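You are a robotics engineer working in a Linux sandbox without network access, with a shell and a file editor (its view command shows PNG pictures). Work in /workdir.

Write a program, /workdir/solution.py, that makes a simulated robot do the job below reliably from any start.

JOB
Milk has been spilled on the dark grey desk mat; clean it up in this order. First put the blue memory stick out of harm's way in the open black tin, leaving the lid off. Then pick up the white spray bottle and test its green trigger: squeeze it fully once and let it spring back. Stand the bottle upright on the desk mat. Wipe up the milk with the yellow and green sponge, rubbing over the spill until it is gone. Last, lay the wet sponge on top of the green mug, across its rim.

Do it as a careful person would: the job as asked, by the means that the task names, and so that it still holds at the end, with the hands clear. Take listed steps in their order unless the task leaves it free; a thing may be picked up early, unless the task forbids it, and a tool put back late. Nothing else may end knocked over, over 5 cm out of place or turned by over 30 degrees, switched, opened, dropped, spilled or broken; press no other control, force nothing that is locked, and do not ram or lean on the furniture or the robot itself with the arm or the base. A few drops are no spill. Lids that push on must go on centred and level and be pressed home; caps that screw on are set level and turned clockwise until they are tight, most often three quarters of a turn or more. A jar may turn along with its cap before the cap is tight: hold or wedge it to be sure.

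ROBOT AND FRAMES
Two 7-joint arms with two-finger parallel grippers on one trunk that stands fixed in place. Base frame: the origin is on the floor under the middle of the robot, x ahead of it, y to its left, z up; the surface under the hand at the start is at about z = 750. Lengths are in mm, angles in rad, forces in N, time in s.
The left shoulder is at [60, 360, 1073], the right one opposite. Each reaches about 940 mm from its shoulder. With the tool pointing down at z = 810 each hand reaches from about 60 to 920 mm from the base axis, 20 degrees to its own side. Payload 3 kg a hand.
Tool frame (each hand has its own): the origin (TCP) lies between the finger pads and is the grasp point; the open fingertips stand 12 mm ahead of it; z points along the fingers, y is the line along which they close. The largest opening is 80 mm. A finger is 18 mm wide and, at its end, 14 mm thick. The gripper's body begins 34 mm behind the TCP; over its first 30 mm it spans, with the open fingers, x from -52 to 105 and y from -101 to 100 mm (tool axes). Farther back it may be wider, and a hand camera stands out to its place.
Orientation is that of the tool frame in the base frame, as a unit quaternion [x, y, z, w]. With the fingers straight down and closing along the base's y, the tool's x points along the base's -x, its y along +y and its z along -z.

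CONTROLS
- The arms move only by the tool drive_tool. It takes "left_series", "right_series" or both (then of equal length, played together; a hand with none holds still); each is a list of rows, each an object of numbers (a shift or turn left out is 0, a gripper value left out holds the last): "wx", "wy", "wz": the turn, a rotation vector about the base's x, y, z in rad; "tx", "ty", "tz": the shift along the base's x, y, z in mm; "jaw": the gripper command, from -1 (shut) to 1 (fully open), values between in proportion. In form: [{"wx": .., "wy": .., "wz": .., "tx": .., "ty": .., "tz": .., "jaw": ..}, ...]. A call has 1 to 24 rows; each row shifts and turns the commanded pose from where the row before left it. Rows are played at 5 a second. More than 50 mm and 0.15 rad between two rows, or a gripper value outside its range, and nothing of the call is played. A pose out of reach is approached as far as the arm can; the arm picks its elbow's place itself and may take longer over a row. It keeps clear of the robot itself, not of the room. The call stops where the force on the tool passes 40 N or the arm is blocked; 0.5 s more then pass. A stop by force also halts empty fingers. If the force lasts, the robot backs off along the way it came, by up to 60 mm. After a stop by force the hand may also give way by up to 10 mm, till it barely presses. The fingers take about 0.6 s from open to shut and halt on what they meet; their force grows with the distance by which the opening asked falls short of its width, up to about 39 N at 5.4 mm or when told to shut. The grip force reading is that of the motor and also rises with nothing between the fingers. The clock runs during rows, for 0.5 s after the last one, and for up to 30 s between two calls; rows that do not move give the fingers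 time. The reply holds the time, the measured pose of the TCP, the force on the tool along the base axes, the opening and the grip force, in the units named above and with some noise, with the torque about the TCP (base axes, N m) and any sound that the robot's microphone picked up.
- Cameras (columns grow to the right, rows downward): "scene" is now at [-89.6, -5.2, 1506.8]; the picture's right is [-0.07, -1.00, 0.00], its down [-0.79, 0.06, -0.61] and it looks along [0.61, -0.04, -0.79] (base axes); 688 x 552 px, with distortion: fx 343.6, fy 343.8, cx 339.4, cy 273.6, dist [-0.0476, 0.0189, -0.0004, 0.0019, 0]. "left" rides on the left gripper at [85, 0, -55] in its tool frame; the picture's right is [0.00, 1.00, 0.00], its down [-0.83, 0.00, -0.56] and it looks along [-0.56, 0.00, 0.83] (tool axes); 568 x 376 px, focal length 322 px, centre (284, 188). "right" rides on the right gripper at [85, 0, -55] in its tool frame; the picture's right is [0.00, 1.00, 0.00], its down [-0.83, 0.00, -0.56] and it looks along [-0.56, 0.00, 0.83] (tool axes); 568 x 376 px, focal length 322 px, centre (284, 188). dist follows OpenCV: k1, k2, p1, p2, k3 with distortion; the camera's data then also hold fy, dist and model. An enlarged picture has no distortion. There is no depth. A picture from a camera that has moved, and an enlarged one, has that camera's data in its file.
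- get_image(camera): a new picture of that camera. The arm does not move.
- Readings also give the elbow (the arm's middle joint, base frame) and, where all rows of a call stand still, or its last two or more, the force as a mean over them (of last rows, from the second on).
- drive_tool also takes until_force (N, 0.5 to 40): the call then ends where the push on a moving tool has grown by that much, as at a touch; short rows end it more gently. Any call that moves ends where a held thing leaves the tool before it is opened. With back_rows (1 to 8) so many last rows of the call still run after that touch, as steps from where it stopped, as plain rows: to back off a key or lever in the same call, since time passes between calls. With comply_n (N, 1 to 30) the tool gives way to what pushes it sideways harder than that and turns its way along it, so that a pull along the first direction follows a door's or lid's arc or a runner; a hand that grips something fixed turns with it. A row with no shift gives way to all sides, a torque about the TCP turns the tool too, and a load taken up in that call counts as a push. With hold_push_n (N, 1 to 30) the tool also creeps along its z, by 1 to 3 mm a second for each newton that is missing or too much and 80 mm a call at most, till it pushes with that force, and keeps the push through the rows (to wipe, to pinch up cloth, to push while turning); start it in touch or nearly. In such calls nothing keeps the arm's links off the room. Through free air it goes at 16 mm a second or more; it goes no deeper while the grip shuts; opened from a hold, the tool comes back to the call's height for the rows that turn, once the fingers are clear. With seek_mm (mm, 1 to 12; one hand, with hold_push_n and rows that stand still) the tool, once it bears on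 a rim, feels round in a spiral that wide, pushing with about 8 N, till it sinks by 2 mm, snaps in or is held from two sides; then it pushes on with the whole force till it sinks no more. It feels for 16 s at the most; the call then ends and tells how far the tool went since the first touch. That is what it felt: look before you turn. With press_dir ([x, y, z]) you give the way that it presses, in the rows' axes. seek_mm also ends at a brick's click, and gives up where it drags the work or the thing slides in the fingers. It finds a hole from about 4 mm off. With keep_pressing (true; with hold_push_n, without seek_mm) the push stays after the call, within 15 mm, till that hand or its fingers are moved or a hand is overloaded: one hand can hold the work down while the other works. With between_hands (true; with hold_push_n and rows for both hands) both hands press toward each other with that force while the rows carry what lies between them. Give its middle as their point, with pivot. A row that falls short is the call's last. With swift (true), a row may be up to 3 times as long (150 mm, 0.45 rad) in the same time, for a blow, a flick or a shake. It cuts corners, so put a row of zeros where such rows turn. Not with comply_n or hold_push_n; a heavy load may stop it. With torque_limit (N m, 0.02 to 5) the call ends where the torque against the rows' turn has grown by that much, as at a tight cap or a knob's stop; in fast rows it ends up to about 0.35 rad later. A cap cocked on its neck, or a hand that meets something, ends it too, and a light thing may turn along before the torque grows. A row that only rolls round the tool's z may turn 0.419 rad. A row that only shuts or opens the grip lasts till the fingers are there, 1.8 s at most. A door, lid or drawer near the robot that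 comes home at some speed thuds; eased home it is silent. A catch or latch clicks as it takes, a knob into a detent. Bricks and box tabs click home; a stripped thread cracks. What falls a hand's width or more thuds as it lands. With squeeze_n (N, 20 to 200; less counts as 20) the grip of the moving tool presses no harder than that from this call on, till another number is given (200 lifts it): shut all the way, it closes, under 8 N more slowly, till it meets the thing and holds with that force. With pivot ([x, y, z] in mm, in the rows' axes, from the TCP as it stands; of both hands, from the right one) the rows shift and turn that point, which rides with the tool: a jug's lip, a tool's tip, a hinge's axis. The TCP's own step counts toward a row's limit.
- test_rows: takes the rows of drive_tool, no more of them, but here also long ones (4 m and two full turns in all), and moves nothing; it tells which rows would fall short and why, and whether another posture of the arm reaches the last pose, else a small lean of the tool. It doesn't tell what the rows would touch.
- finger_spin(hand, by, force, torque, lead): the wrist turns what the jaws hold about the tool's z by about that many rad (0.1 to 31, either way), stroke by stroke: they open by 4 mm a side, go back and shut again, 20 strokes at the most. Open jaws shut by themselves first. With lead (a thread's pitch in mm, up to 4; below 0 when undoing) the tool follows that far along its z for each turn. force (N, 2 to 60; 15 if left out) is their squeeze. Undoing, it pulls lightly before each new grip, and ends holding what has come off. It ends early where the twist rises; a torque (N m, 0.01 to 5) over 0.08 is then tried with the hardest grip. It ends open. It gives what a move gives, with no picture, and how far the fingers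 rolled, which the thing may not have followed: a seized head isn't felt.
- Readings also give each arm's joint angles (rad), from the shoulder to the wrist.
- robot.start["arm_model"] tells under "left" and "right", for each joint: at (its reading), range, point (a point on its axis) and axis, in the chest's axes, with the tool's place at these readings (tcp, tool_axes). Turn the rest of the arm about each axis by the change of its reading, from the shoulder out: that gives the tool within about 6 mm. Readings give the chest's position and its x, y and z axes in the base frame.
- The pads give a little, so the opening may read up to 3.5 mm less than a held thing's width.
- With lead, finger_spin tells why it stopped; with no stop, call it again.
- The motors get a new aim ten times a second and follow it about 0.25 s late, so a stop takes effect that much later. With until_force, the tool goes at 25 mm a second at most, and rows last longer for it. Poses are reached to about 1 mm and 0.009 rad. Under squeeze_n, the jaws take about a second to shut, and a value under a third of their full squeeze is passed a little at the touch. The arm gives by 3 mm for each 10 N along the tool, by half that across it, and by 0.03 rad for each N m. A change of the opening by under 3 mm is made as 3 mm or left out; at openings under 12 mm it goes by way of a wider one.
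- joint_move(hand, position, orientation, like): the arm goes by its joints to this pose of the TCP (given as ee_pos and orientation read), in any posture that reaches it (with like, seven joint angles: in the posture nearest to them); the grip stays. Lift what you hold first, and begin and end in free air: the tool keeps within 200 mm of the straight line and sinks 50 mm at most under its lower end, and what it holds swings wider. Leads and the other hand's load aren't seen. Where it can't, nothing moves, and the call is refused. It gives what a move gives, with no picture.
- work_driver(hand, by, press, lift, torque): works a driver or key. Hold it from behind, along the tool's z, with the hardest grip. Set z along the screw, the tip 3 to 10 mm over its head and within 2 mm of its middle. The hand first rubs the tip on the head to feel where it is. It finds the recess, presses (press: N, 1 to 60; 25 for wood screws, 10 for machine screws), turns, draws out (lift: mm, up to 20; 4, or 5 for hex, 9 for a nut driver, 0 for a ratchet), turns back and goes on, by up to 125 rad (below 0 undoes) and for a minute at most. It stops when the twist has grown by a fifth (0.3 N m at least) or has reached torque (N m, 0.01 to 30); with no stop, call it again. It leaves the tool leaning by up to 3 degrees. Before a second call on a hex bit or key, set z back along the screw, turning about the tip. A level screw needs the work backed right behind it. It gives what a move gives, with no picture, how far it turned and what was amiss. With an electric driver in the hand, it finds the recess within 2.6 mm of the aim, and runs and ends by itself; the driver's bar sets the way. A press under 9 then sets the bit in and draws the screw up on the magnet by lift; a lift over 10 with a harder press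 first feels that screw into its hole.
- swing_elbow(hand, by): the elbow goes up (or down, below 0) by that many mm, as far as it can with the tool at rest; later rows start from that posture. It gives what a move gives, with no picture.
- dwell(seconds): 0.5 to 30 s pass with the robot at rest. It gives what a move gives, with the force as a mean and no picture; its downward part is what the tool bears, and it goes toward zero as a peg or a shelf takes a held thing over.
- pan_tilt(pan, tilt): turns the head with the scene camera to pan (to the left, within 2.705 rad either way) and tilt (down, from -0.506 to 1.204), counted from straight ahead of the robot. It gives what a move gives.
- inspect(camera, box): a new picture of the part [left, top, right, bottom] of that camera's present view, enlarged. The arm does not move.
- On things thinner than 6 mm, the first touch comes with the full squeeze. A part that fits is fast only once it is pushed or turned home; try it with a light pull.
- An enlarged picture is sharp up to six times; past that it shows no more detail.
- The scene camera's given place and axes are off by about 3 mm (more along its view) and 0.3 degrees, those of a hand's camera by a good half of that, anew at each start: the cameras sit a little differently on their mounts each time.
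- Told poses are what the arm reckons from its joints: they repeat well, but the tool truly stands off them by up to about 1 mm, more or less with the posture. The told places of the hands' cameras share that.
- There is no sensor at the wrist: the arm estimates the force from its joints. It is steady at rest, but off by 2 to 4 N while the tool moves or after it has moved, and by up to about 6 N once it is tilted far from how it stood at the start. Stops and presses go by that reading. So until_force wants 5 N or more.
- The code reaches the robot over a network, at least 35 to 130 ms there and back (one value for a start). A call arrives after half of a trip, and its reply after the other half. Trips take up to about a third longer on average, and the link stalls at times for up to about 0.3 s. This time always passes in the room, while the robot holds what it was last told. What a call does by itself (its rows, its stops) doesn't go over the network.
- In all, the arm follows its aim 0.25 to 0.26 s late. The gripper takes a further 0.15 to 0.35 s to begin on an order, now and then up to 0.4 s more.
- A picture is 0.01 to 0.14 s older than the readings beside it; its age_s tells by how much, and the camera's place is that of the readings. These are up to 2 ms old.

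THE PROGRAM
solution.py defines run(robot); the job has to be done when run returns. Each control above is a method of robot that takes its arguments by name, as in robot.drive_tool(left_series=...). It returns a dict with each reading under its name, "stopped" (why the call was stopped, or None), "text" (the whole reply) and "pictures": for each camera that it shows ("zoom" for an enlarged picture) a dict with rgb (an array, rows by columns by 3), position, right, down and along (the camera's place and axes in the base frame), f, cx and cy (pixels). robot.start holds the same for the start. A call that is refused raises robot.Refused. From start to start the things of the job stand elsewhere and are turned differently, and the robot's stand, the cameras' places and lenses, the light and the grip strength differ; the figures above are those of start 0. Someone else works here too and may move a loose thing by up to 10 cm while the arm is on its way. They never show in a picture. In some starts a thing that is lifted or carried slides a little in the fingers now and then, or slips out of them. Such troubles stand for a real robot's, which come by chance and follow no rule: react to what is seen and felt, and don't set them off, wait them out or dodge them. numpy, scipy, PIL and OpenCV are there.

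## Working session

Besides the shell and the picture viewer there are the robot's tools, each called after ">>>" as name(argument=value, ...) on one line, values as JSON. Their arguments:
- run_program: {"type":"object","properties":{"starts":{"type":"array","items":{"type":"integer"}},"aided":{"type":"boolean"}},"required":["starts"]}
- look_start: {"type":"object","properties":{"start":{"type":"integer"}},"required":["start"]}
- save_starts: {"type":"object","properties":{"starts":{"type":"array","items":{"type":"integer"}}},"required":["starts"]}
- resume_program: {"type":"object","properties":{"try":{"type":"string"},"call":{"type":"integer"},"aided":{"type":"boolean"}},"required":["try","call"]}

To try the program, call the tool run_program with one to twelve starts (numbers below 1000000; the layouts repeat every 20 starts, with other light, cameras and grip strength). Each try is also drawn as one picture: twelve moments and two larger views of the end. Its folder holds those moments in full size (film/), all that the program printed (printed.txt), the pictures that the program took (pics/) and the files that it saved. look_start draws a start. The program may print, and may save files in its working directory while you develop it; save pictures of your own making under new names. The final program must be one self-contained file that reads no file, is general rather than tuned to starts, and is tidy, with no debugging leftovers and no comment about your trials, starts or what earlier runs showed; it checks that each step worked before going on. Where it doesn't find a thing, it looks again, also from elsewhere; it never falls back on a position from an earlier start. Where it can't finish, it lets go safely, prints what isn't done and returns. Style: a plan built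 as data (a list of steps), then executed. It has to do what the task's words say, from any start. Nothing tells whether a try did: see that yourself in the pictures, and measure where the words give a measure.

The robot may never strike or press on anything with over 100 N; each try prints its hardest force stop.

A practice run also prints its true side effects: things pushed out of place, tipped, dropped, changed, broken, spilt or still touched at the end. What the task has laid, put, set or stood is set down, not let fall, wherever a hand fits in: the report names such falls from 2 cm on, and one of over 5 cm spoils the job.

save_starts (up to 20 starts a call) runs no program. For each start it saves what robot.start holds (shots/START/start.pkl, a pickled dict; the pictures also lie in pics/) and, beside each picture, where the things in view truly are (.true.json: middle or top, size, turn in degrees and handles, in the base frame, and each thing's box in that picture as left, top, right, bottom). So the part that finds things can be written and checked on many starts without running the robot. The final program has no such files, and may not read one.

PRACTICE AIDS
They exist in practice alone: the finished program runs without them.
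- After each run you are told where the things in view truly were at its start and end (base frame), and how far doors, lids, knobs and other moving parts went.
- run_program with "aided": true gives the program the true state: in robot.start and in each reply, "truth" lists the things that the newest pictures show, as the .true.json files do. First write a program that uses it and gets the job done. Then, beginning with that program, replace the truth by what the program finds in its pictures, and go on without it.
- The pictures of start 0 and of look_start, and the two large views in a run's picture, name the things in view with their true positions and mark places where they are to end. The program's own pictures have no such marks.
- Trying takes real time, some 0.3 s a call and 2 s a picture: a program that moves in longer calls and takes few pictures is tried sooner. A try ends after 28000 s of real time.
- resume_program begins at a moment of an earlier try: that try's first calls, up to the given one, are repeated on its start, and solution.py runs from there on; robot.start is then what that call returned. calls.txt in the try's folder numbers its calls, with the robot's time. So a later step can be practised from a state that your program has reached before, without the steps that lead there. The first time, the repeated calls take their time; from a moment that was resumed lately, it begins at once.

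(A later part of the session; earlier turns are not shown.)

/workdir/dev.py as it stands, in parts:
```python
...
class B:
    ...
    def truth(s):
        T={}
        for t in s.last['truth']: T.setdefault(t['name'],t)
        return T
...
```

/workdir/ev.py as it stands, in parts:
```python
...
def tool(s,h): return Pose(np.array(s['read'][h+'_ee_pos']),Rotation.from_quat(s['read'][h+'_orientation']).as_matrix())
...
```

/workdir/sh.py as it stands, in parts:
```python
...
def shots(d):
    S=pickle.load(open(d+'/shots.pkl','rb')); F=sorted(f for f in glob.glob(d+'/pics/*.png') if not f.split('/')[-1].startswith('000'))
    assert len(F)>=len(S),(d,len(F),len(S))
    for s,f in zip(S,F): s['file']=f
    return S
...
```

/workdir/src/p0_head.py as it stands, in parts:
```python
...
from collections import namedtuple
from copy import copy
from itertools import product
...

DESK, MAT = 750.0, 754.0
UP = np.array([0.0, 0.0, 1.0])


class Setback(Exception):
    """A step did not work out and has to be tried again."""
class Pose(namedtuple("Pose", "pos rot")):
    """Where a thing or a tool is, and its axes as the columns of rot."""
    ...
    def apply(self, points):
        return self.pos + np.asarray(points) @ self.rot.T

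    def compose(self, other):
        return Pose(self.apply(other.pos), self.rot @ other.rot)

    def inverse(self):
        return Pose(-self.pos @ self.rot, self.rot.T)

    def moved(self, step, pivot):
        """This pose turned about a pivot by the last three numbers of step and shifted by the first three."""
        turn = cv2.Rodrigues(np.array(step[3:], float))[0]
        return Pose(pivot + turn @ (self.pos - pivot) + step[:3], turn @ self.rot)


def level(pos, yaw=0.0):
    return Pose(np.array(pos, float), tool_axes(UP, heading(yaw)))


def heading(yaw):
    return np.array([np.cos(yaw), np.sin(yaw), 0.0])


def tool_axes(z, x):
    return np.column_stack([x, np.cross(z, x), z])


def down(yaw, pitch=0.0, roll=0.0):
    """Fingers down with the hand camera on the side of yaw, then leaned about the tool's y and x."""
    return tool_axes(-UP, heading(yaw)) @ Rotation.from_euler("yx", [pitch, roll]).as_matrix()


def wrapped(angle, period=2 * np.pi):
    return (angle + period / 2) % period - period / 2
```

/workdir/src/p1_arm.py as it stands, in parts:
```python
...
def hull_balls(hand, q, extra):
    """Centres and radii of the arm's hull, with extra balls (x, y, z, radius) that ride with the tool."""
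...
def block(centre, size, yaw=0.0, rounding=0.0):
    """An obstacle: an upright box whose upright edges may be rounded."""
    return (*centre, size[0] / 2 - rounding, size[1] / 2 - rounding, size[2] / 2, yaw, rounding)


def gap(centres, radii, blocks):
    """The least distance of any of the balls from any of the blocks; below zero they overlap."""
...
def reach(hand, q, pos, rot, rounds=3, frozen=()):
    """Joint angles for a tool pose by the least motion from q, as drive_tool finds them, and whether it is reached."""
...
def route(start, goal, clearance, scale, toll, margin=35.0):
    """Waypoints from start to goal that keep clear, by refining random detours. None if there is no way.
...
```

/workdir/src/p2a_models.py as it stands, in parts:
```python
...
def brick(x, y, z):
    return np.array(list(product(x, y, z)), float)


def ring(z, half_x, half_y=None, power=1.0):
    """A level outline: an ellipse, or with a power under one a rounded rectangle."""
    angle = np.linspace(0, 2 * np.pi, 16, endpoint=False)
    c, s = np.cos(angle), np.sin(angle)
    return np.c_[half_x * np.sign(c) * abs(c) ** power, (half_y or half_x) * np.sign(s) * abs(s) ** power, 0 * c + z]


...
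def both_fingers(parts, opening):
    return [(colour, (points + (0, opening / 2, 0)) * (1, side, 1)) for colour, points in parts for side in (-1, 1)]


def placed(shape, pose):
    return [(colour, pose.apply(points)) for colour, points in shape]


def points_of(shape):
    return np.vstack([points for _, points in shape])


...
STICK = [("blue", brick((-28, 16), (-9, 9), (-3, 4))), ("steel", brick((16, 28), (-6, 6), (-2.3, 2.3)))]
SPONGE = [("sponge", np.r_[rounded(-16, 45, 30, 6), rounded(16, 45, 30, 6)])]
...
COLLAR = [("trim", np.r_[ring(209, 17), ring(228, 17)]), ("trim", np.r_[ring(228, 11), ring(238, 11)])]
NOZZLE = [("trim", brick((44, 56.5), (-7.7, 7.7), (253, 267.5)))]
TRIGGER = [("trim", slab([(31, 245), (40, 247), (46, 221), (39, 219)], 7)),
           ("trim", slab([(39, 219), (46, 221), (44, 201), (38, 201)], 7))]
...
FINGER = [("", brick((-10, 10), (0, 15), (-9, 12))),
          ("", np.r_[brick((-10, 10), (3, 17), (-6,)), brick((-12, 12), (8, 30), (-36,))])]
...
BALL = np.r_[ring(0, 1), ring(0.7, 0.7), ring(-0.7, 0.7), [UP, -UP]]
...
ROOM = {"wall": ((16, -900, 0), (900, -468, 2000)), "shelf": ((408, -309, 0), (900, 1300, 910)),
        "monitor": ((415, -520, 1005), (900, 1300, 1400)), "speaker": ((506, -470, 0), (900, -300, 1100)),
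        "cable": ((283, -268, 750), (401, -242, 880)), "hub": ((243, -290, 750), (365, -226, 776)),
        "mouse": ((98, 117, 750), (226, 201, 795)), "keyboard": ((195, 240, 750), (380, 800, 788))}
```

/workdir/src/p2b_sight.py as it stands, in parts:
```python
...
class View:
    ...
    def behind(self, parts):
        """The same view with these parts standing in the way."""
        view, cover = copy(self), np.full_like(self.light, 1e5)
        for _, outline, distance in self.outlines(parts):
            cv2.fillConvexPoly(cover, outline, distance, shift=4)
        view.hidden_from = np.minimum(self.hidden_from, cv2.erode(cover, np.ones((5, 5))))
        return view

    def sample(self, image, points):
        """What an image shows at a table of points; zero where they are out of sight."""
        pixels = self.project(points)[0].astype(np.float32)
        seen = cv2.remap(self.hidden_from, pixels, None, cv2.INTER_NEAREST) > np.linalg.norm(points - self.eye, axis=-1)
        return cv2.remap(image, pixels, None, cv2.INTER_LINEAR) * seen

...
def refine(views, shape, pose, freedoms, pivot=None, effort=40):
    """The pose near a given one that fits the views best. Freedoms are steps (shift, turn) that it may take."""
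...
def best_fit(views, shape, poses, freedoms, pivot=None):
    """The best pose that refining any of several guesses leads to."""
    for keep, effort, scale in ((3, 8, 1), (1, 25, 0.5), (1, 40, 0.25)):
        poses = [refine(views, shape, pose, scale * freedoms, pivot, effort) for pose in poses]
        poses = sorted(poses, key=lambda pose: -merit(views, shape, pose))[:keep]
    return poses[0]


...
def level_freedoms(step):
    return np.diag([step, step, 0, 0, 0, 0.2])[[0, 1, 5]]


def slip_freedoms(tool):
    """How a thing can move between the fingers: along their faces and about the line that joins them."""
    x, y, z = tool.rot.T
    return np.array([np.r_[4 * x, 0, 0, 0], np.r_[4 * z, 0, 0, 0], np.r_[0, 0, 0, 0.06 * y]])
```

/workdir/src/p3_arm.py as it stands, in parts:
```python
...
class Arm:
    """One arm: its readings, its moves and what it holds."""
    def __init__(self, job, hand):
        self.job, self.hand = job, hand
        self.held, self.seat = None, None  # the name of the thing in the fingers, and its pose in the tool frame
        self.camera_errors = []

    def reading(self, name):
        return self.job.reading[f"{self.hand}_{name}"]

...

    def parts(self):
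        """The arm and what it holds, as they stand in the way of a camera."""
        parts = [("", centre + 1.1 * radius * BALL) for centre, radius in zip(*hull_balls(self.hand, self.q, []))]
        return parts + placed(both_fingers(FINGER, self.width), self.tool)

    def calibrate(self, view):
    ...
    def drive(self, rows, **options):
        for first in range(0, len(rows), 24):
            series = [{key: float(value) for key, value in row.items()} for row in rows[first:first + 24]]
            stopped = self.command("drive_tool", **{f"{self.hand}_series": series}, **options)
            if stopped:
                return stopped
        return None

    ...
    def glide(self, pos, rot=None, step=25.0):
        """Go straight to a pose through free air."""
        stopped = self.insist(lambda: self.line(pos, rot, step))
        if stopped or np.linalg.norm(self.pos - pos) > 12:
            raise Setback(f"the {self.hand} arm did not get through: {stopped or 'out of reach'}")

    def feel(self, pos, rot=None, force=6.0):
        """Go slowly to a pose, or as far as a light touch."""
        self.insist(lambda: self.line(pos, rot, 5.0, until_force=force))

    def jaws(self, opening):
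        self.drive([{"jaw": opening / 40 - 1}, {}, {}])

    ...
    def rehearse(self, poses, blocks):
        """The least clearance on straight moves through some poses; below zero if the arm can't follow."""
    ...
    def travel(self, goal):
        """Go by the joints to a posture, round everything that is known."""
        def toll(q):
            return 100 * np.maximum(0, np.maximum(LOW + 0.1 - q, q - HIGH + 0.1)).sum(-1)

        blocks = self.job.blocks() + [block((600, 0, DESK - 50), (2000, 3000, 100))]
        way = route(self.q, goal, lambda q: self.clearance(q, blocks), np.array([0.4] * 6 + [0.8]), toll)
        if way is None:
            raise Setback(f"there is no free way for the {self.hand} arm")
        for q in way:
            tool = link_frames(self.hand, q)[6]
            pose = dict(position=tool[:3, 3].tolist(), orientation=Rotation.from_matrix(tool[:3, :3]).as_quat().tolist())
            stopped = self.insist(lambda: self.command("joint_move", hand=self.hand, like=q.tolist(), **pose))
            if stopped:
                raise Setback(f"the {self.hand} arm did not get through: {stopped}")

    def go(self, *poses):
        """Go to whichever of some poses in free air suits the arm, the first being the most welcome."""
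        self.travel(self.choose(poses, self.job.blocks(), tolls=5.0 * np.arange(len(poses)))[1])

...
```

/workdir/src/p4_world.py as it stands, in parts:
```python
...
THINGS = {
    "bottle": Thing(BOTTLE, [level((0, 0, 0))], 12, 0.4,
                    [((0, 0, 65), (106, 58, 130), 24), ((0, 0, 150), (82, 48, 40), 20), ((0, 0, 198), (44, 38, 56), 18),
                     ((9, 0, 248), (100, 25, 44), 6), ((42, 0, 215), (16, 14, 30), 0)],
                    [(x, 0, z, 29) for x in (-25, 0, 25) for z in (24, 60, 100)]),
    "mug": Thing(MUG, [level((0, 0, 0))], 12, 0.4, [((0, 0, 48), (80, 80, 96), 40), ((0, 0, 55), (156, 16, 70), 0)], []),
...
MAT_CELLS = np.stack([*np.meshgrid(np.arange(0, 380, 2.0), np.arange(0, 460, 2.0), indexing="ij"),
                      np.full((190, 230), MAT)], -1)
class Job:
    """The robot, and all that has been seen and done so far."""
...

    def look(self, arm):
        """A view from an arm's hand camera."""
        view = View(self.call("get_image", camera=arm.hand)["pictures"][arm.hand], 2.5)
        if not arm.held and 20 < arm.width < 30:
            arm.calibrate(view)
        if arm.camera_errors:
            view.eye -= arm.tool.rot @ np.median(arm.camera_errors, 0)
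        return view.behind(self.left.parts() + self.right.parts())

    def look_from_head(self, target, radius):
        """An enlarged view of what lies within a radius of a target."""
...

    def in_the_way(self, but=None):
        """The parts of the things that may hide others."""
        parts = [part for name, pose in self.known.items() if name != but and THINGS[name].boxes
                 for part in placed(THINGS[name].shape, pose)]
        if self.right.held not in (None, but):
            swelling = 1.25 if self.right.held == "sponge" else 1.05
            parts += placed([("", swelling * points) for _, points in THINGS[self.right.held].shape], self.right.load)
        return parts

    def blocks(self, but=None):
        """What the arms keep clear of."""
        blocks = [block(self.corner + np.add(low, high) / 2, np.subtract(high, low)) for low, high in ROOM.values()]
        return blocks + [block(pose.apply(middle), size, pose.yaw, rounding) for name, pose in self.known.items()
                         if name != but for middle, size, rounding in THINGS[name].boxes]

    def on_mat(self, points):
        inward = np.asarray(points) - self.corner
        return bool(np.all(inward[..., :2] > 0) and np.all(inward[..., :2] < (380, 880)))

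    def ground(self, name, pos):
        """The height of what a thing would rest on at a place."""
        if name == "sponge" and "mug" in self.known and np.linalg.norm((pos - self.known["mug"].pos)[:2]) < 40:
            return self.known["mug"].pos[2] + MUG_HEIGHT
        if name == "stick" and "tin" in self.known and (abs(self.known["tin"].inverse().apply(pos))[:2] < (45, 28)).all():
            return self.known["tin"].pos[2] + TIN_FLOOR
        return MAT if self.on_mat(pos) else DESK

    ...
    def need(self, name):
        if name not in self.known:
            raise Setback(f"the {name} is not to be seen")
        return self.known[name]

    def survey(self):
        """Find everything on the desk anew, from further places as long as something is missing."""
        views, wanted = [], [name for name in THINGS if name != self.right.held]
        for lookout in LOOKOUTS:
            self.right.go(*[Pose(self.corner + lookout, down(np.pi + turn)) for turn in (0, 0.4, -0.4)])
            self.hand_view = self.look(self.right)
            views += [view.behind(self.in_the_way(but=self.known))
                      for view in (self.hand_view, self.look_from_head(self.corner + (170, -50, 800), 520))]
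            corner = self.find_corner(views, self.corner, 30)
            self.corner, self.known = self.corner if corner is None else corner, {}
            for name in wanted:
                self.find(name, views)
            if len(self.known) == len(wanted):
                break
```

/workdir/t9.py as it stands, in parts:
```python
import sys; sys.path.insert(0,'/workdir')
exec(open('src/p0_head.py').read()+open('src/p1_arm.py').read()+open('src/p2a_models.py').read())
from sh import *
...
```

```bash
cd /workdir && python - <<'EOF'
s=open('src/p0_head.py').read()
s=s.replace('''DESK, MAT = 750.0, 754.0
''','''DESK, MAT = 750.0, 754.0
MUG_HEIGHT, TIN_FLOOR, TIN_RIM = 95.0, 4.0, 17.0
''')
open('src/p0_head.py','w').write(s)
s=open('src/p3_arm.py').read()
s=s.replace('''    def parts(self):
        """The arm and what it holds, as they stand in the way of a camera."""
        parts = [("", centre + 1.1 * radius * BALL) for centre, radius in zip(*hull_balls(self.hand, self.q, []))]
        return parts + placed(both_fingers(FINGER, self.width), self.tool)
''','''    def parts(self, with_load=True):
        """The arm and what it holds, as they stand in the way of a camera."""
        parts = [("", centre + 1.1 * radius * BALL) for centre, radius in zip(*hull_balls(self.hand, self.q, []))]
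        if self.held and with_load:
            parts += placed([("", 1.15 * points) for _, points in THINGS[self.held].shape], self.load)
        return parts + placed(both_fingers(FINGER, self.width), self.tool)

    def blocks(self, but=None):
        return self.job.blocks(without=(self.held, but))
''').replace('self.job.blocks() + [block((600, 0, DESK - 50)','self.blocks() + [block((600, 0, DESK - 40)').replace('self.choose(poses, self.job.blocks(),','self.choose(poses, self.blocks(),')
open('src/p3_arm.py','w').write(s)
s=open('src/p4_world.py').read()
s=s.replace('''    def look(self, arm):
        """A view from an arm's hand camera."""''','''    def look(self, arm, at_load=False):
        """A view from an arm's hand camera, of the desk or of what the right hand holds."""''')
s=s.replace('''np.median(arm.camera_errors, 0)
        return view.behind(self.left.parts() + self.right.parts())''','''np.median(arm.camera_errors, 0)
        return view.behind(self.left.parts() + self.right.parts(with_load=not at_load))''')
a=s.index('    def in_the_way'); b=s.index('    def on_mat')
s=s[:a]+'''    def in_the_way(self, but=None):
        """The parts of the things that may hide others."""
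        return [part for name, pose in self.known.items() if name != but and THINGS[name].boxes
                for part in placed(THINGS[name].shape, pose)]

    def blocks(self, without=()):
        """What an arm keeps clear of. While the bottle's place is unknown, that is anywhere it could stand."""
        poses = {**self.known, **({self.right.held: self.right.load} if self.right.held else {})}
        boxes = [*ROOM.values()] + ([] if "bottle" in poses else [((-20, -470, DESK), (400, 450, DESK + 275))])
        blocks = [block(self.corner + np.add(low, high) / 2, np.subtract(high, low)) for low, high in boxes]
        return blocks + [block(pose.apply(middle), size, pose.yaw, rounding) for name, pose in poses.items()
                         if name not in without for middle, size, rounding in THINGS[name].boxes]

'''+s[b:]
s=s.replace('''            views += [view.behind(self.in_the_way(but=self.known))
                      for view in (self.hand_view, self.look_from_head(self.corner + (170, -50, 800), 520))]
''','''            views += [self.hand_view, self.look_over_desk()]
''')
s=s.replace('''    def in_the_way(''','''    def look_over_desk(self):
        return self.look_from_head(self.corner + (170, -50, 800), 520)

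    def in_the_way(''')
s+='''
    def check_obstacles(self, view):
        """Raise a setback if a view shows that the bottle or the mug is no longer where it was."""
        for name in {"bottle", "mug"} & set(self.known):
            views, shape, pose = [view.behind(self.in_the_way(but=name))], THINGS[name].shape, self.known[name]
            if match(views, shape, pose)[1] > 5000:
                seen = refine(views, shape, pose, level_freedoms(8)[:2])
                if match(views, shape, seen)[0] < 0.2 or np.linalg.norm(seen.pos - pose.pos) > 25:
                    raise Setback(f"the {name} is no longer where it was")

    def look_for_milk(self):
        """Mark the cells of the mat that show milk: thick and white, or as a sharp-edged film by the spill."""
        def near(mask, cells):
            return cv2.dilate(mask.view(np.uint8), np.ones((2 * cells + 1,) * 2)) > 0

        def opened(image, cells):
            return cv2.morphologyEx(image, cv2.MORPH_OPEN, np.ones((cells, cells)))

        view = self.look_from_head(self.corner + (170, 150, MAT), 300)
        corner = self.find_corner([view], self.corner, 25)
        if corner is None:
            raise Setback("the mat's corner is not to be seen")
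        clutter = [("", corner + brick(*zip(*ROOM[name]))) for name in ("mouse", "keyboard")]
        light = view.behind(clutter + self.in_the_way()).sample(view.light, corner + MAT_CELLS)
        x, y, _ = np.moveaxis(MAT_CELLS, -1, 0)
        logo = (abs(x - 37) < 18) & (abs(y - 102) < 80)
        plain = ~near(light == 0, 2) & ~logo & (np.minimum(x, y) > 8) & (x + y > 36)
        if plain[self.spill].sum() < 0.7 * self.spill.sum():
            raise Setback("the spill is hidden from the camera")
        usual = np.median(light[plain])
        light = cv2.GaussianBlur(np.where(plain, light, usual), (0, 0), 0.8)
        thick = opened(light, 2) > usual + 0.55
        self.spill |= thick
        sharp = light - cv2.erode(light, np.ones((4, 4))) > 0.1
        film = opened(light - opened(light, 45), 3) > 0.12
        self.dirty |= near(thick | (film & sharp & ~near(~plain, 3) & near(self.spill, 12)), 2)
'''
open('src/p4_world.py','w').write(s)
EOF
cat > src/p5_steps.py <<'EOF'


# ---------------------------------------------------------------- picking up and setting down

def hover(job, name, options, rise):
    """Bring the right hand over a thing and look at it closely; returns the tool pose for the work on it.

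    options gives, for the thing's pose, the tool poses that would do and how unwelcome each is."""
    arm = job.right
    for _ in range(4):
        poses, tolls = options(job, job.need(name))
        tolls = tolls + 2 * job.setbacks * job.random.random(len(poses))
        planned, q = arm.choose(poses, arm.blocks(but=name), rise, tolls)
        arm.travel(q)
        job.hand_view, head_view = job.look(arm), job.look_over_desk()
        job.check_obstacles(head_view)
        job.find(name, [job.hand_view, head_view] if name == "mug" else [job.hand_view], span=30)
        goal = min(options(job, job.need(name))[0],
                   key=lambda pose: np.linalg.norm(pose.pos - planned.pos) + 200 * np.linalg.norm(pose.rot - planned.rot))
        above = Pose(goal.pos + rise * UP, goal.rot)
        if np.linalg.norm(goal.pos - planned.pos) < 25 and arm.rehearse([above, goal], arm.blocks(but=name)) > 2:
            arm.glide(*above)
            return goal
    raise Setback(f"there is no safe way down to the {name}")


def reach_down(job, name, goal, last, landmark):
    """Lower the open fingers round a thing, the last stretch by feel, and see that it is still there."""
    arm = job.right
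    arm.glide(goal.pos + last * UP, goal.rot)
    arm.feel(*goal)
    if arm.pos[2] > goal.pos[2] + 3:
        arm.glide(arm.pos + 2 * UP)
    views, pose = [job.look(arm)], job.known[name]
    seen = refine(views, landmark, pose, level_freedoms(3)[:2])
    if match(views, landmark, seen)[0] < 0.1 or np.linalg.norm(seen.pos - pose.pos) > 10:
        raise Setback(f"the {name} is not between the fingers")


def extent(name, pose, direction):
    """How far a thing reaches, least and most, along a direction."""
    reaches = pose.apply(points_of(THINGS[name].shape)) @ direction
    return np.array([reaches.min(), reaches.max()])


def breadth(name, pose):
    return np.ptp(extent(name, pose, heading(pose.yaw + np.pi / 2)))


def set_down(job):
    """Lower what the right hand holds until it rests on something, and let go."""
    arm = job.right
    arm.feel(arm.pos - (extent(arm.held, arm.load, UP)[0] - DESK + 8) * UP)
    arm.release({"stick": arm.width + 5, "bottle": 60, "sponge": 80}[arm.held], 90)


# ---------------------------------------------------------------- the stick

def stick_grips(job, stick):
    """Grips across the stick, at the spot where the fingers find the most bare desk beside it."""
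    frame = level(np.r_[stick.pos[:2], stick.pos[2] + 5], stick.yaw)
    spots = brick(np.arange(-18.0, 16), (-1.5, 0, 1.5), (0,))
    outer = breadth("stick", stick) / 2 + 17
    footprint = brick(np.linspace(-12, 12, 13), [side * (outer + y) for side in (-1, 1) for y in range(-10, 5, 2)], (0,))
    clutter = np.clip((3.9 - job.hand_view.light) / 0.4, 0, 1)
    cost = 300 * job.hand_view.sample(clutter, frame.apply(spots[:, None] + footprint)).mean(1)
    cost += abs(spots[:, 0] + 4) / 10 + abs(spots[:, 1]) / 3
    if job.setbacks > 1:
        cost += 0.3 * job.setbacks * spots[:, 0] * np.sin(2 * job.setbacks)
    spot = np.r_[frame.apply(spots[cost.argmin()])[:2], job.ground("stick", stick.pos) + 14]
    ways = list(product((0, np.pi), np.radians([0, -10, 10, -20, 20])))
    poses = [Pose(spot + 9 * abs(np.sin(pitch)) * UP, down(stick.yaw + flip, pitch)) for flip, pitch in ways]
    return poses, np.array([60 * abs(pitch) for _, pitch in ways])


def tin_releases(job, tin):
    """Tool poses that rest the stick on the tin's floor, or just over it where the fingers would not fit in."""
    arm, poses, tolls = job.right, [], []
    stick, tips = arm.seat.apply(points_of(STICK)), brick((-9, 9), (-24, 24), (12,))
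    along, across, _ = tin.rot.T
    for flip, turn, pitch, roll, shift in product((0, np.pi), np.radians([0, -35, 35]), np.radians(range(-30, 31, 10)),
                                                  np.radians([0, -10, 10]), (0, -11, 11)):
        rot = down(tin.yaw + flip + turn, pitch, roll)
        fits = abs(across @ rot) @ (18, arm.width + 34.6, 13) < 53.5
        height = max((TIN_FLOOR if fits else TIN_RIM + 1) - (tips @ rot[2]).min(), TIN_FLOOR - (stick @ rot[2]).min())
        centred = (0 if fits else arm.seat.pos[0] / 2, 0, 6)
        pos = tin.pos + (shift - along @ rot @ arm.seat.pos) * along - (across @ rot @ centred) * across + height * UP
        poses.append(Pose(pos, rot))
        tolls.append(16 * abs(turn) + 40 * abs(pitch) + 50 * abs(roll) + abs(shift) / 5 + (0 if fits else 6))
    return poses, np.array(tolls)


def stick_in_tin(job):
    ends = job.need("tin").inverse().compose(job.need("stick")).apply([(-26, 0, 0), (26, 0, 0)])
    return bool((abs(ends[:, :2]) < (46, 26)).all())


def stow_stick(job):
    arm = job.right
    if not arm.held:
        if job.setbacks > 2 and stick_in_tin(job):
            return
        arm.jaws(breadth("stick", job.need("stick")) + 6.5)
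        goal = hover(job, "stick", stick_grips, 100)
        width = breadth("stick", job.known["stick"])
        if abs(arm.width - width - 6.5) > 2:
            arm.jaws(width + 6.5)
        reach_down(job, "stick", goal, 24, STICK)
        arm.take("stick", 0, width - 4, width + 3)
        arm.glide(arm.pos + 55 * UP)
    arm.seat = arm.tool.inverse().compose(sight_load(job, arm, STICK, slip_freedoms(arm.tool)))
    goal = hover(job, "tin", tin_releases, 50)
    arm.glide(goal.pos + 25 * UP)
    arm.feel(goal.pos - UP)
    if extent("stick", arm.load, UP)[0] > job.known["tin"].pos[2] + TIN_RIM + 4:
        raise Setback("the stick met something above the tin")
    arm.release(arm.width + 5, 100)
    views = [job.look(arm)]
    job.find("tin", views, span=10)
    job.need("tin")
    job.find("stick", views, span=30)
    if not stick_in_tin(job):
        raise Setback("the stick is not inside the tin")


# ---------------------------------------------------------------- the bottle

def sight_load(job, arm, landmark, freedoms):
    """Where an arm's camera sees the thing in the right hand, which may have slid."""
    views, load = [job.look(arm, at_load=True)], job.right.load
    tried = [Pose(load.pos - sunk * UP, load.rot) for sunk in (0, 8, 16, 24)]
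    seen = best_fit(views, landmark, tried, freedoms, job.right.pos)
    if match(views, landmark, seen)[0] < 0.1:
        raise Setback(f"the {job.right.held} is not seen in the fingers")
    return seen


def bottle_grips(job, bottle):
    """Grips on the bottle's head from above, with the nozzle in front of the hand camera."""
    pitches = np.radians([0, -12, 12])
    return [Pose(bottle.apply((0, 0, 250)), down(bottle.yaw, pitch)) for pitch in pitches], 80 * abs(pitches)


def check_bottle_grip(job):
    arm = job.right
    seen = sight_load(job, arm, NOZZLE + TRIGGER, slip_freedoms(arm.tool)[:2])
    slid, arm.seat = np.linalg.norm(seen.pos - arm.load.pos), arm.tool.inverse().compose(seen)
    if slid > 6:
        raise Setback("the bottle slid in the fingers")


def bottle_route(job, spot):
    """Tool poses that carry the bottle low round the other things to a spot, best with its nozzle to the robot."""
    def bottle_at(state):
        return level(state[:3], state[3])

    def clearance(states):
        c, s = np.cos(states[..., 3:]), np.sin(states[..., 3:])
        x, _, z, radii = np.array(THINGS["bottle"].balls).T
        return gap(states[..., None, :3] + np.stack([x * c, x * s, z + 0 * c], -1), radii, blocks)

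    def toll(states):
        return np.maximum(0, start[2] - states[..., 2]) + np.maximum(0, job.corner[0] + 40 - states[..., 0]) / 5

    arm = job.right
    blocks, start = arm.blocks(), np.r_[arm.load.pos, arm.load.yaw]
    turn = wrapped(np.pi - start[3])
    for turn in (turn, turn - 2 * np.pi * np.sign(turn), wrapped(-start[3])):
        way = route(start, np.r_[spot, start[3] + turn], clearance, np.array([60, 60, 8, 0.6]), toll, 25) or []
        states = [a + share * (b - a) for a, b in zip([start, *way], way)
                  for share in np.linspace(0, 1, int(abs(b - a)[3] // 2) + 2)[1:]]
        poses = [bottle_at(state).compose(arm.seat.inverse()) for state in states]
        if poses and arm.rehearse(poses, blocks) > 5:
            return poses
    raise Setback("there is no way to carry the bottle to the mat")


def bring_bottle(job):
    """See to it that the right hand holds the bottle a little above its place on the mat."""
    arm, spot = job.right, job.corner + (106, 346, DESK + 42)
    if not arm.held:
        arm.jaws(70)
        reach_down(job, "bottle", hover(job, "bottle", bottle_grips, 90), 40, NOZZLE)
        arm.take("bottle", 0, 19, 29)
        arm.glide(arm.pos + (spot[2] - arm.load.pos[2]) * UP, step=10)
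        check_bottle_grip(job)
    if np.linalg.norm(arm.load.pos - spot) > 25 or abs(np.sin(arm.load.yaw)) > 0.2:
        for pose in bottle_route(job, spot):
            arm.glide(*pose, step=20)
        check_bottle_grip(job)


def trigger_grip(bottle):
    """The left hand's pose for a pinch across the trigger and the bottle's neck."""
    side = bottle.rot[:, 1] * np.sign(bottle.rot[1, 1])
    return Pose(bottle.apply((16, 0, 207)), tool_axes(-side, -bottle.rot[:, 2]))


def squeeze_trigger(job):
    left, right = job.left, job.right
    bring_bottle(job)
    goal = trigger_grip(right.load)
    q, there = reach("left", (0.45, 0.22, 0, 2.37, 1.96, 1.34, -2.64), goal.apply((0, 0, -80)), goal.rot, 12)
    if not there:
        raise Setback("the left hand can't reach the trigger")
    left.travel(q)
    bottle = sight_load(job, left, COLLAR + NOZZLE + TRIGGER, slip_freedoms(right.tool))
    if np.linalg.norm(trigger_grip(bottle).pos - goal.pos) > 12:
        raise Setback("the bottle slid in the fingers")
    goal = trigger_grip(bottle)
    left.glide(goal.apply((0, 0, -35)), goal.rot)
    left.feel(*goal)
    if np.linalg.norm(left.pos - goal.pos) > 5:
        raise Setback("the left hand met something on its way to the trigger")
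    # The hand follows the closing jaws so that the finger behind the neck stays put.
    follow = dict(zip(("tx", "ty", "tz"), -1.7 * bottle.rot[:, 0]))
    left.jaws(66)
    left.drive([{"jaw": opening / 40 - 1, **follow} for opening in (62.5, 59, 55.5, 52)] + [{"jaw": 46 / 40 - 1}, {}, {}, {}])
    if not 47.5 < left.width < 54.5 or left.grip < 12:
        raise Setback("the trigger did not go all the way")


def open_left(job):
    """Ease the left hand off the trigger and draw it back far enough to see the bottle's head."""
    left = job.left
    if left.width < 60:
        follow = dict(zip(("tx", "ty", "tz"), 1.7 * job.right.tool.rot[:, 0] * (1, 1, 0)))
        left.drive([{"jaw": opening / 40 - 1, **follow} for opening in (55.5, 59, 62.5, 66)])
    left.jaws(80)
    left.glide(left.tool.apply((0, 0, -80)))


def park_left(job):
    job.left.glide(job.corner + (90, 650, 1060), step=40)


def release_trigger(job):
    right = job.right
    if right.held:
        open_left(job)
        bottle = sight_load(job, job.left, COLLAR + NOZZLE, slip_freedoms(right.tool))
        pulled = bottle.moved(np.r_[0, 0, 0, 0.35 * bottle.rot[:, 1]], bottle.apply((35, 0, 245)))
        views = [job.look(job.left, at_load=True)]
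        if match(views, TRIGGER, bottle)[0] < match(views, TRIGGER, pulled)[0]:
            raise Setback("the trigger has not sprung back")
        park_left(job)


def bottle_on_mat(job):
    return job.on_mat(job.need("bottle").apply(ring(0, 52, 28, 0.75)))


def stand_bottle(job):
    bring_bottle(job)
    set_down(job)
    job.find("bottle", [job.look(job.right)], span=20)
    if not bottle_on_mat(job):
        raise Setback("the bottle does not stand on the mat")


# ---------------------------------------------------------------- the sponge

def sponge_grips(job, sponge):
    """Grips across the top of the sponge, leaving its lower part free to wipe with."""
    spot = np.r_[sponge.pos[:2], extent("sponge", sponge, UP)[1] - 8]
    return [Pose(spot, down(sponge.yaw + flip)) for flip in (0, np.pi)], np.zeros(2)


def hold_sponge(job):
    arm = job.right
    if not arm.held:
        arm.jaws(80)
        reach_down(job, "sponge", hover(job, "sponge", sponge_grips, 110), 30, SPONGE)
        width = breadth("sponge", job.known["sponge"])
        arm.take("sponge", 0.65 * width - 7, 0.65 * width - 8, width)
        arm.glide(arm.pos + 55 * UP, step=15)


def resting(arm, place, rot):
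    """The tool pose that rests the middle of the sponge's underside on a place."""
    sponge = Pose(np.zeros(3), rot).compose(arm.seat)
    return Pose(place - np.r_[sponge.pos[:2], extent("sponge", sponge, UP)[0]], rot)


def rub(job, press):
    """Rub to and fro over the patch of the mat that has the most milk and room for the sponge."""
    arm, stroke = job.right, [{"tx": 15}] * 2 + [{"tx": -15}] * 4 + [{"tx": 15}] * 2
    swept = job.corner + MAT_CELLS[..., None, :] + brick((-36, 0, 36), (-22, 22), (22,))
    free = (gap(swept, 17, arm.blocks()) > 0) & (MAT_CELLS[..., :2] > (30, 36)).all(-1)
    milk = job.dirty.astype(np.float32)
    covered = cv2.boxFilter(milk, -1, (41, 33), normalize=False) + cv2.GaussianBlur(milk, (0, 0), 15)
    row, column = np.unravel_index((covered * free).argmax(), free.shape)
    if covered[row, column] < 1:
        raise Setback("the sponge can't get at the milk")
    place = job.corner + MAT_CELLS[row, column] - press * UP
    goal, q = arm.choose([resting(arm, place, down(yaw)) for yaw in (np.pi / 2, -np.pi / 2)], arm.blocks(), 50)
    arm.travel(q)
    arm.glide(goal.pos + 15 * UP, goal.rot)
    for _ in range(5):
        arm.glide(*goal, step=10)
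        arm.drive(3 * stroke)
    arm.glide(goal.pos + 55 * UP)
    job.dirty[max(row - 16, 0):row + 17, max(column - 20, 0):column + 21] = False


def wipe_milk(job):
    hold_sponge(job)
    for press in (3.5, 5, 6.5, 8, 8):
        job.right.go(*[Pose(job.corner + (250, y, z), down(yaw)) for z in (860, 920) for y in (60, 110)
                       for yaw in (np.pi / 2, -np.pi / 2)])
        job.look_for_milk()
        if not job.dirty.any():
            return
        while job.dirty.any():
            rub(job, press)
    raise Setback("the milk is not gone")


def mug_releases(job, mug):
    """Tool poses that rest the sponge on the mug's rim."""
    yaws = np.radians(range(0, 360, 30))
    return [resting(job.right, mug.pos + (MUG_HEIGHT - 1) * UP, down(yaw)) for yaw in yaws], np.zeros(len(yaws))


def sponge_on_mug(job):
    offset = job.need("sponge").pos - job.need("mug").pos
    return bool(np.linalg.norm(offset[:2]) < 14 and offset[2] > MUG_HEIGHT)


def lay_sponge(job):
    arm = job.right
    hold_sponge(job)
    goal = hover(job, "mug", mug_releases, 100)
    arm.glide(goal.pos + 30 * UP)
    arm.feel(goal.pos)
    arm.release(80, 110)
    job.find("sponge", [job.look(arm)], span=20)
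    if not sponge_on_mug(job):
        raise Setback("the sponge does not lie across the mug's rim")


# ---------------------------------------------------------------- the plan

def look_round(job):
    """Lift both hands out of the way, find the mat, and from it the things and the spill."""
    left, right = job.left, job.right
    left.glide(np.r_[left.pos[:2], max(left.pos[2], 1100)])
    left.glide(np.array([400.0, 280, 1100]), step=45)
    right.glide(np.r_[right.pos[:2], max(right.pos[2], 1150)] + 30 * (job.corner is None and job.setbacks > 0) * UP)
    right.jaws(24.5)
    for aim in ((450, -300, DESK), (450, 100, DESK), (350, -600, DESK)):
        if job.corner is None:
            job.corner = job.find_corner([job.look_from_head(np.array(aim), 500)], np.array(aim), 280)
    if job.corner is None:
        raise Setback("the desk mat is not to be seen")
    job.survey()
    job.look_for_milk()
    if not job.spill.any():
        raise Setback("the spill is not to be seen")


def stand_back(job):
    """Take the hand away and see that everything is still as it was left."""
    job.right.jaws(24.5)
    job.survey()
    for holds, what in ((stick_in_tin, "the stick in the tin"), (bottle_on_mat, "the bottle on the mat"),
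                        (sponge_on_mug, "the sponge on the mug")):
        if not holds(job):
            raise Setback(f"{what} is not to be seen")


Step = namedtuple("Step", "what do tries")
PLAN = [
    Step("find the things and the spill", look_round, 4),
    Step("put the memory stick in the tin", stow_stick, 9),
    Step("pick up the bottle and squeeze its trigger", squeeze_trigger, 8),
    Step("let the trigger spring back", release_trigger, 2),
    Step("stand the bottle on the mat", stand_bottle, 6),
    Step("wipe up the milk", wipe_milk, 7),
    Step("lay the sponge across the mug", lay_sponge, 7),
    Step("stand back and check the result", stand_back, 2),
]


def recover(job):
    """After a setback: free both hands, rise out of harm's way and look at the desk afresh."""
    left, right = job.left, job.right
    if job.corner is None:
        return
    if abs(left.tool.rot[2, 2]) < 0.5 and left.pos[1] < job.corner[1] + 600:
        open_left(job)
        park_left(job)
    if right.held == "bottle":
        set_down(job)
    if not right.held and right.grip > 3:
        right.jaws(right.width + 6 if right.width > 4 else 24.5)
    heights = [z for z in np.arange(right.pos[2], 1120, 30)
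               if right.rehearse([Pose(np.r_[right.pos[:2], z], right.tool.rot)], job.blocks(THINGS)) > 10]
    right.glide(np.r_[right.pos[:2], max(heights, default=right.pos[2] + 30)])
    job.survey()


def let_go(job):
    """Leave nothing in the hands, and the hands clear of the desk."""
    with suppress(Setback):
        recover(job)
    if job.right.held not in (None, "bottle"):
        with suppress(Setback):
            job.right.go(*[Pose(job.corner + (100, y, 850), down(np.pi / 2)) for y in (260, 460)])
    if job.right.held:
        with suppress(Setback):
            set_down(job)


def attempt(job, step):
    """Try a step until it works; returns why it did not, or None."""
    for job.setbacks in range(step.tries):
        try:
            if job.setbacks:
                recover(job)
            step.do(job)
            return None
        except Setback as setback:
            why = setback
    return why


def run(robot):
    job = Job(robot)
    for number, step in enumerate(PLAN):
        why = attempt(job, step)
        if why:
            let_go(job)
            print(f"Stopped because {why}. Not done:", "; ".join(step.what for step in PLAN[number:]))
            return
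    print("The job is done.")
EOF
sed -i 's/^from copy import copy/from contextlib import suppress\nfrom copy import copy/' src/p0_head.py
cat > src/dev_tail.py <<'EOF'


# ================= development logging (not part of the final program)
import pickle, time, traceback
np.set_printoptions(precision=1, suppress=True, linewidth=200)
class D: n=0; shots=[]; job=None; truth={}; step=''; corner=None
def note(*a): print('%3d'%D.n,*[np.round(x,2) if isinstance(x,(float,np.ndarray,np.floating)) else x for x in a],file=open('log.txt','a'))
def _learn(r):
    seen=set()
    for t in r.get('truth') or []:
        n=t['name']
        if n=='memory stick' and (n in seen or t['centre'][1]<-860): continue
        seen.add(n); c=np.array(t['centre'],float); y=np.radians(t.get('yaw') or 0); p=None
        if n=='desk mat': D.corner=np.r_[c[:2]-(190,440),0]
        if n=='memory stick': k,p='stick',(c,y-np.pi/2)
        if n=='tin': k,p='tin',(c-8*UP,y)
        if n=='spray bottle': k,p='bottle',(c-135*UP-2.5*heading(y+np.pi),y+np.pi)
        if n=='mug': k,p='mug',(c-47*UP-19*heading(y),y)
        if n=='spray bottle trigger' and t.get('now')!=D.truth.get('now'): D.truth['now']=t.get('now'); note('TRIGGER',t.get('now'))
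        if n=='sponge':
            cs=np.array(t['corners']); e=max([cs[1]-cs[0],cs[2]-cs[1]],key=np.linalg.norm); k,p='sponge',(c,np.arctan2(e[1],e[0]))
        if p is not None:
            if k in D.truth and np.linalg.norm(p[0]-D.truth[k][0])>4 and D.job.right.held!=k: note('MOVED',k,D.truth[k][0],'->',p[0],p[1],'tilt',t.get('tilt'))
            D.truth[k]=p
_call=Job.call
def call(self,name,**k):
    D.job=self; D.n+=1; r=_call(self,name,**k); _learn(r)
    if r['stopped']: note('STOP',name,r['stopped'][:60],self.right.pos,self.right.width,self.right.grip)
    s=[l for l in r['text'].split('\n') if 'ound' in l or 'thud' in l]
    if s: note('SOUND',s)
    for cam,p in (r.get('pictures') or {}).items():
        D.shots.append(dict(tag=D.step,cam=k.get('camera'),n=D.n,pic={a:b for a,b in p.items() if a!='rgb'},truth=dict(D.truth),corner=D.corner,mycorner=self.corner,
            known={a:tuple(b) for a,b in self.known.items()},held=self.right.held,seat=self.right.seat and tuple(self.right.seat),cal=list(self.right.camera_errors),
            read={a:b for a,b in self.reading.items() if a not in('pictures','truth','text')}))
    return r
Job.call=call
def _err(name,p):
    t=D.truth.get(name)
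    return '' if t is None else 'err %s %.1f'%(p.pos-t[0],np.degrees(wrapped(p.yaw-t[1],np.pi if name in('tin','sponge') else 2*np.pi)))
_match=match
def match(views,shape,pose):
    D.m=_match(views,shape,pose); return D.m
_find=Job.find
def find(self,name,views,span=None):
    _find(self,name,views,span); p=self.known.get(name)
    note('find',name,span,'ev %.2f %d'%D.m,*(['NOTFOUND'] if p is None else [p.pos,'%.0f'%np.degrees(p.yaw),'SIDE' if p.rot[2,2]<.5 else '',_err(name,p)]))
Job.find=find
_fc=Job.find_corner
def find_corner(self,*a):
    c=_fc(self,*a); note('corner',c,'ev %.2f %d'%D.m,'' if c is None or D.corner is None else c-D.corner); return c
Job.find_corner=find_corner
_sl=sight_load
def sight_load(job,arm,lm,fr):
    p=_sl(job,arm,lm,fr); l=job.right.load
    note('load',arm.hand,job.right.held,'ev %.2f %d'%D.m,'shift',p.pos-l.pos,'turn',np.degrees(Rotation.from_matrix(p.rot@l.rot.T).as_rotvec()),_err(job.right.held,p)); return p
_rd=reach_down
def reach_down(job,name,goal,last,lm):
    try: _rd(job,name,goal,last,lm)
    finally: note('down',name,job.right.pos-goal.pos,'ev %.2f %d'%D.m,'grip at',level(job.known[name].pos,job.known[name].yaw).inverse().apply(goal.pos))
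_take=Arm.take
def take(self,*a):
    try: _take(self,*a)
    finally: note('take',a[0],self.width,self.grip)
Arm.take=take
_rel=Arm.release
def release(self,*a): note('release',self.held,self.pos,self.load.pos,self.reading('force')); _rel(self,*a)
Arm.release=release
_choose=Arm.choose
def choose(self,poses,blocks,*a,**k):
    p,q=_choose(self,poses,blocks,*a,**k); note('choose',[i for i,x in enumerate(poses) if x is p],p.pos,'z',p.rot[:,2]*100,'room %.0f'%self.clearance(q,blocks),q); return p,q
Arm.choose=choose
_milk=Job.look_for_milk
def look_for_milk(self):
    _milk(self); c=MAT_CELLS[self.dirty]; note('milk',self.spill.sum(),self.dirty.sum(),*([c.min(0)[:2],c.max(0)[:2]] if len(c) else []))
Job.look_for_milk=look_for_milk
_br=bottle_route
def bottle_route(job,spot):
    P=_br(job,spot); note('route',*['%s %.0f'%(p.pos-job.corner,np.degrees(p.yaw)) for p in P]); return P
_ol=open_left
def open_left(job):
    note('squeeze',job.left.width,job.left.grip,job.left.reading('force'),job.right.reading('force'),job.right.q)
    if D.truth: job.call('get_image',camera='left')
    _ol(job)
def _init(self,*a): Exception.__init__(self,*a); note('SETBACK',*a)
Setback.__init__=_init
_attempt=attempt
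def attempt(job,step):
    D.step=step.do.__name__; note('=====',D.step,job.reading['clock'],'cpu %.0f'%time.process_time()); return _attempt(job,step)
_run=run
def run(robot):
    D.n=0; D.shots=[]; D.truth={}; D.corner=None
    try: _run(robot)
    except Exception: note('CRASH',traceback.format_exc()); raise
    finally:
        note('END',D.job.reading['clock'],'cal',np.array(D.job.right.camera_errors).round(1).tolist()); pickle.dump(D.shots,open('shots.pkl','wb'))
EOF
cat > build.sh <<'EOF'
#!/bin/bash
cd /workdir; cat src/p0_head.py src/p1_arm.py src/p2a_models.py src/p2b_sight.py src/p3_arm.py src/p4_world.py src/p5_steps.py > core.py
if [ "$1" = final ]; then cp core.py solution.py; else cat core.py src/dev_tail.py > solution.py; fi
python -c "import solution" && wc -l core.py
EOF
chmod +x build.sh; rm src/p3_job.py src/aided_job.py src/exp1.py; ./build.sh
```

```text
1208 core.py
```

>>> run_program(starts=[8], aided=true)

```text
start 8: the program ran to its end; ended at 290 s after 162 calls; force stops 0; side effects: none; picture: runs/015_start8/film.png
truly, at the start (base frame, mm): memory stick middle [648.0, -667.0, 754.0], turned 165.0 degrees; tin middle [496.0, -575.0, 758.0], turned -146.0 degrees; spray bottle middle [474.0, -431.0, 885.0], turned -20.0 degrees; spray bottle trigger middle [439.0, -419.0, 975.0], turned to -0.0 degrees (shut 0.0, open 20.0); desk mat middle [554.0, 114.0, 752.0], turned -90.0 degrees; sponge middle [600.0, -280.0, 770.0]; mug middle [666.0, -423.0, 797.0], turned 90.0 degrees; left mouse button middle [561.0, -157.0, 781.0], slid to -0.0 (shut 0.0, open 1.0); computer mouse middle [526.0, -167.0, 774.0], turned -88.0 degrees; mouse wheel middle [562.0, -171.0, 782.0], turned to -0.0 degrees (shut 0.0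, open 360.0); right mouse button middle [562.0, -185.0, 779.0], slid to -0.0 (shut 0.0, open 1.0); number pad full stop key middle [600.0, -38.0, 777.0], slid to -0.0 (shut 0.0, open 4.0); number pad zero key middle [597.0, -9.0, 777.0], slid to -0.0 (shut 0.0, open 4.0); number pad enter key middle [611.0, -56.0, 777.0], slid to -0.0 (shut 0.0, open 4.0); right arrow key middle [594.0, 24.0, 777.0], slid to -0.0 (shut 0.0, open 4.0); tablet plug middle [657.0, -587.0, 781.0], turned -167.0 degrees
truly, at the end (base frame, mm): memory stick middle [497.0, -569.0, 758.0], turned -56.0 degrees; tin middle [495.0, -574.0, 758.0], turned -146.0 degrees; spray bottle middle [456.0, 16.0, 889.0], turned 0.0 degrees; spray bottle trigger middle [419.0, 16.0, 979.0], turned to -0.0 degrees (shut 0.0, open 20.0); desk mat middle [554.0, 114.0, 752.0], turned -90.0 degrees; sponge middle [462.0, 129.0, 770.0]; mug middle [666.0, -423.0, 797.0], turned 90.0 degrees; function key middle [584.0, 136.0, 777.0], slid to -0.0 (shut 0.0, open 4.0); second alt key middle [582.0, 159.0, 777.0], slid to -0.0 (shut 0.0, open 4.0); menu key middle [586.0, 112.0, 777.0], slid to -0.0 (shut 0.0, open 4.0); second control key middle [588.0, 88.0, 777.0], slid to -0.0 (shut 0.0, open 4.0); slash key middle [603.0, 140.0, 777.0], slid to -0.0 (shut 0.0, open 4.0); left arrow key middle [591.0, 62.0, 777.0], slid to -0.0 (shut 0.0, open 4.0); second shift key middle [606.0, 104.0, 777.0], slid to -0.0 (shut 0.0, open 4.0); space key middle [575.0, 230.0, 777.0], slid to -0.0 (shut 0.0, open 4.0); down arrow key middle [592.0, 43.0, 777.0], slid to -0.0 (shut 0.0, open 4.0)
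truly, parts that move: spray bottle trigger turns from 0 (shut) to 20 (open) degrees: -0 at the start, -0 to 20 on the way, -0 at the end; left mouse button slides from 0 (shut) to 1 (open) mm: -0 at the start, -0 to -0 on the way, -0 at the end; mouse wheel turns from 0 (shut) to 360 (open) degrees: -0 at the start, -0 to -0 on the way, 0 at the end; right mouse button slides from 0 (shut) to 1 (open) mm: -0 at the start, -0 to -0 on the way, -0 at the end; number pad full stop key slides from 0 (shut) to 4 (open) mm: -0 at the start, -0 to -0 on the way, -0 at the end; number pad zero key slides from 0 (shut) to 4 (open) mm: -0 at the start, -0 to -0 on the way, -0 at the end; number pad enter key slides from 0 (shut) to 4 (open) mm: -0 at the start, -0 to -0 on the way, -0 at the end; right arrow key slides from 0 (shut) to 4 (open) mm: -0 at the start, -0 to -0 on the way, -0 at the end
Stopped because there is no room for the hand. Not done: wipe up the milk; lay the sponge across the mug; stand back and check the result
```

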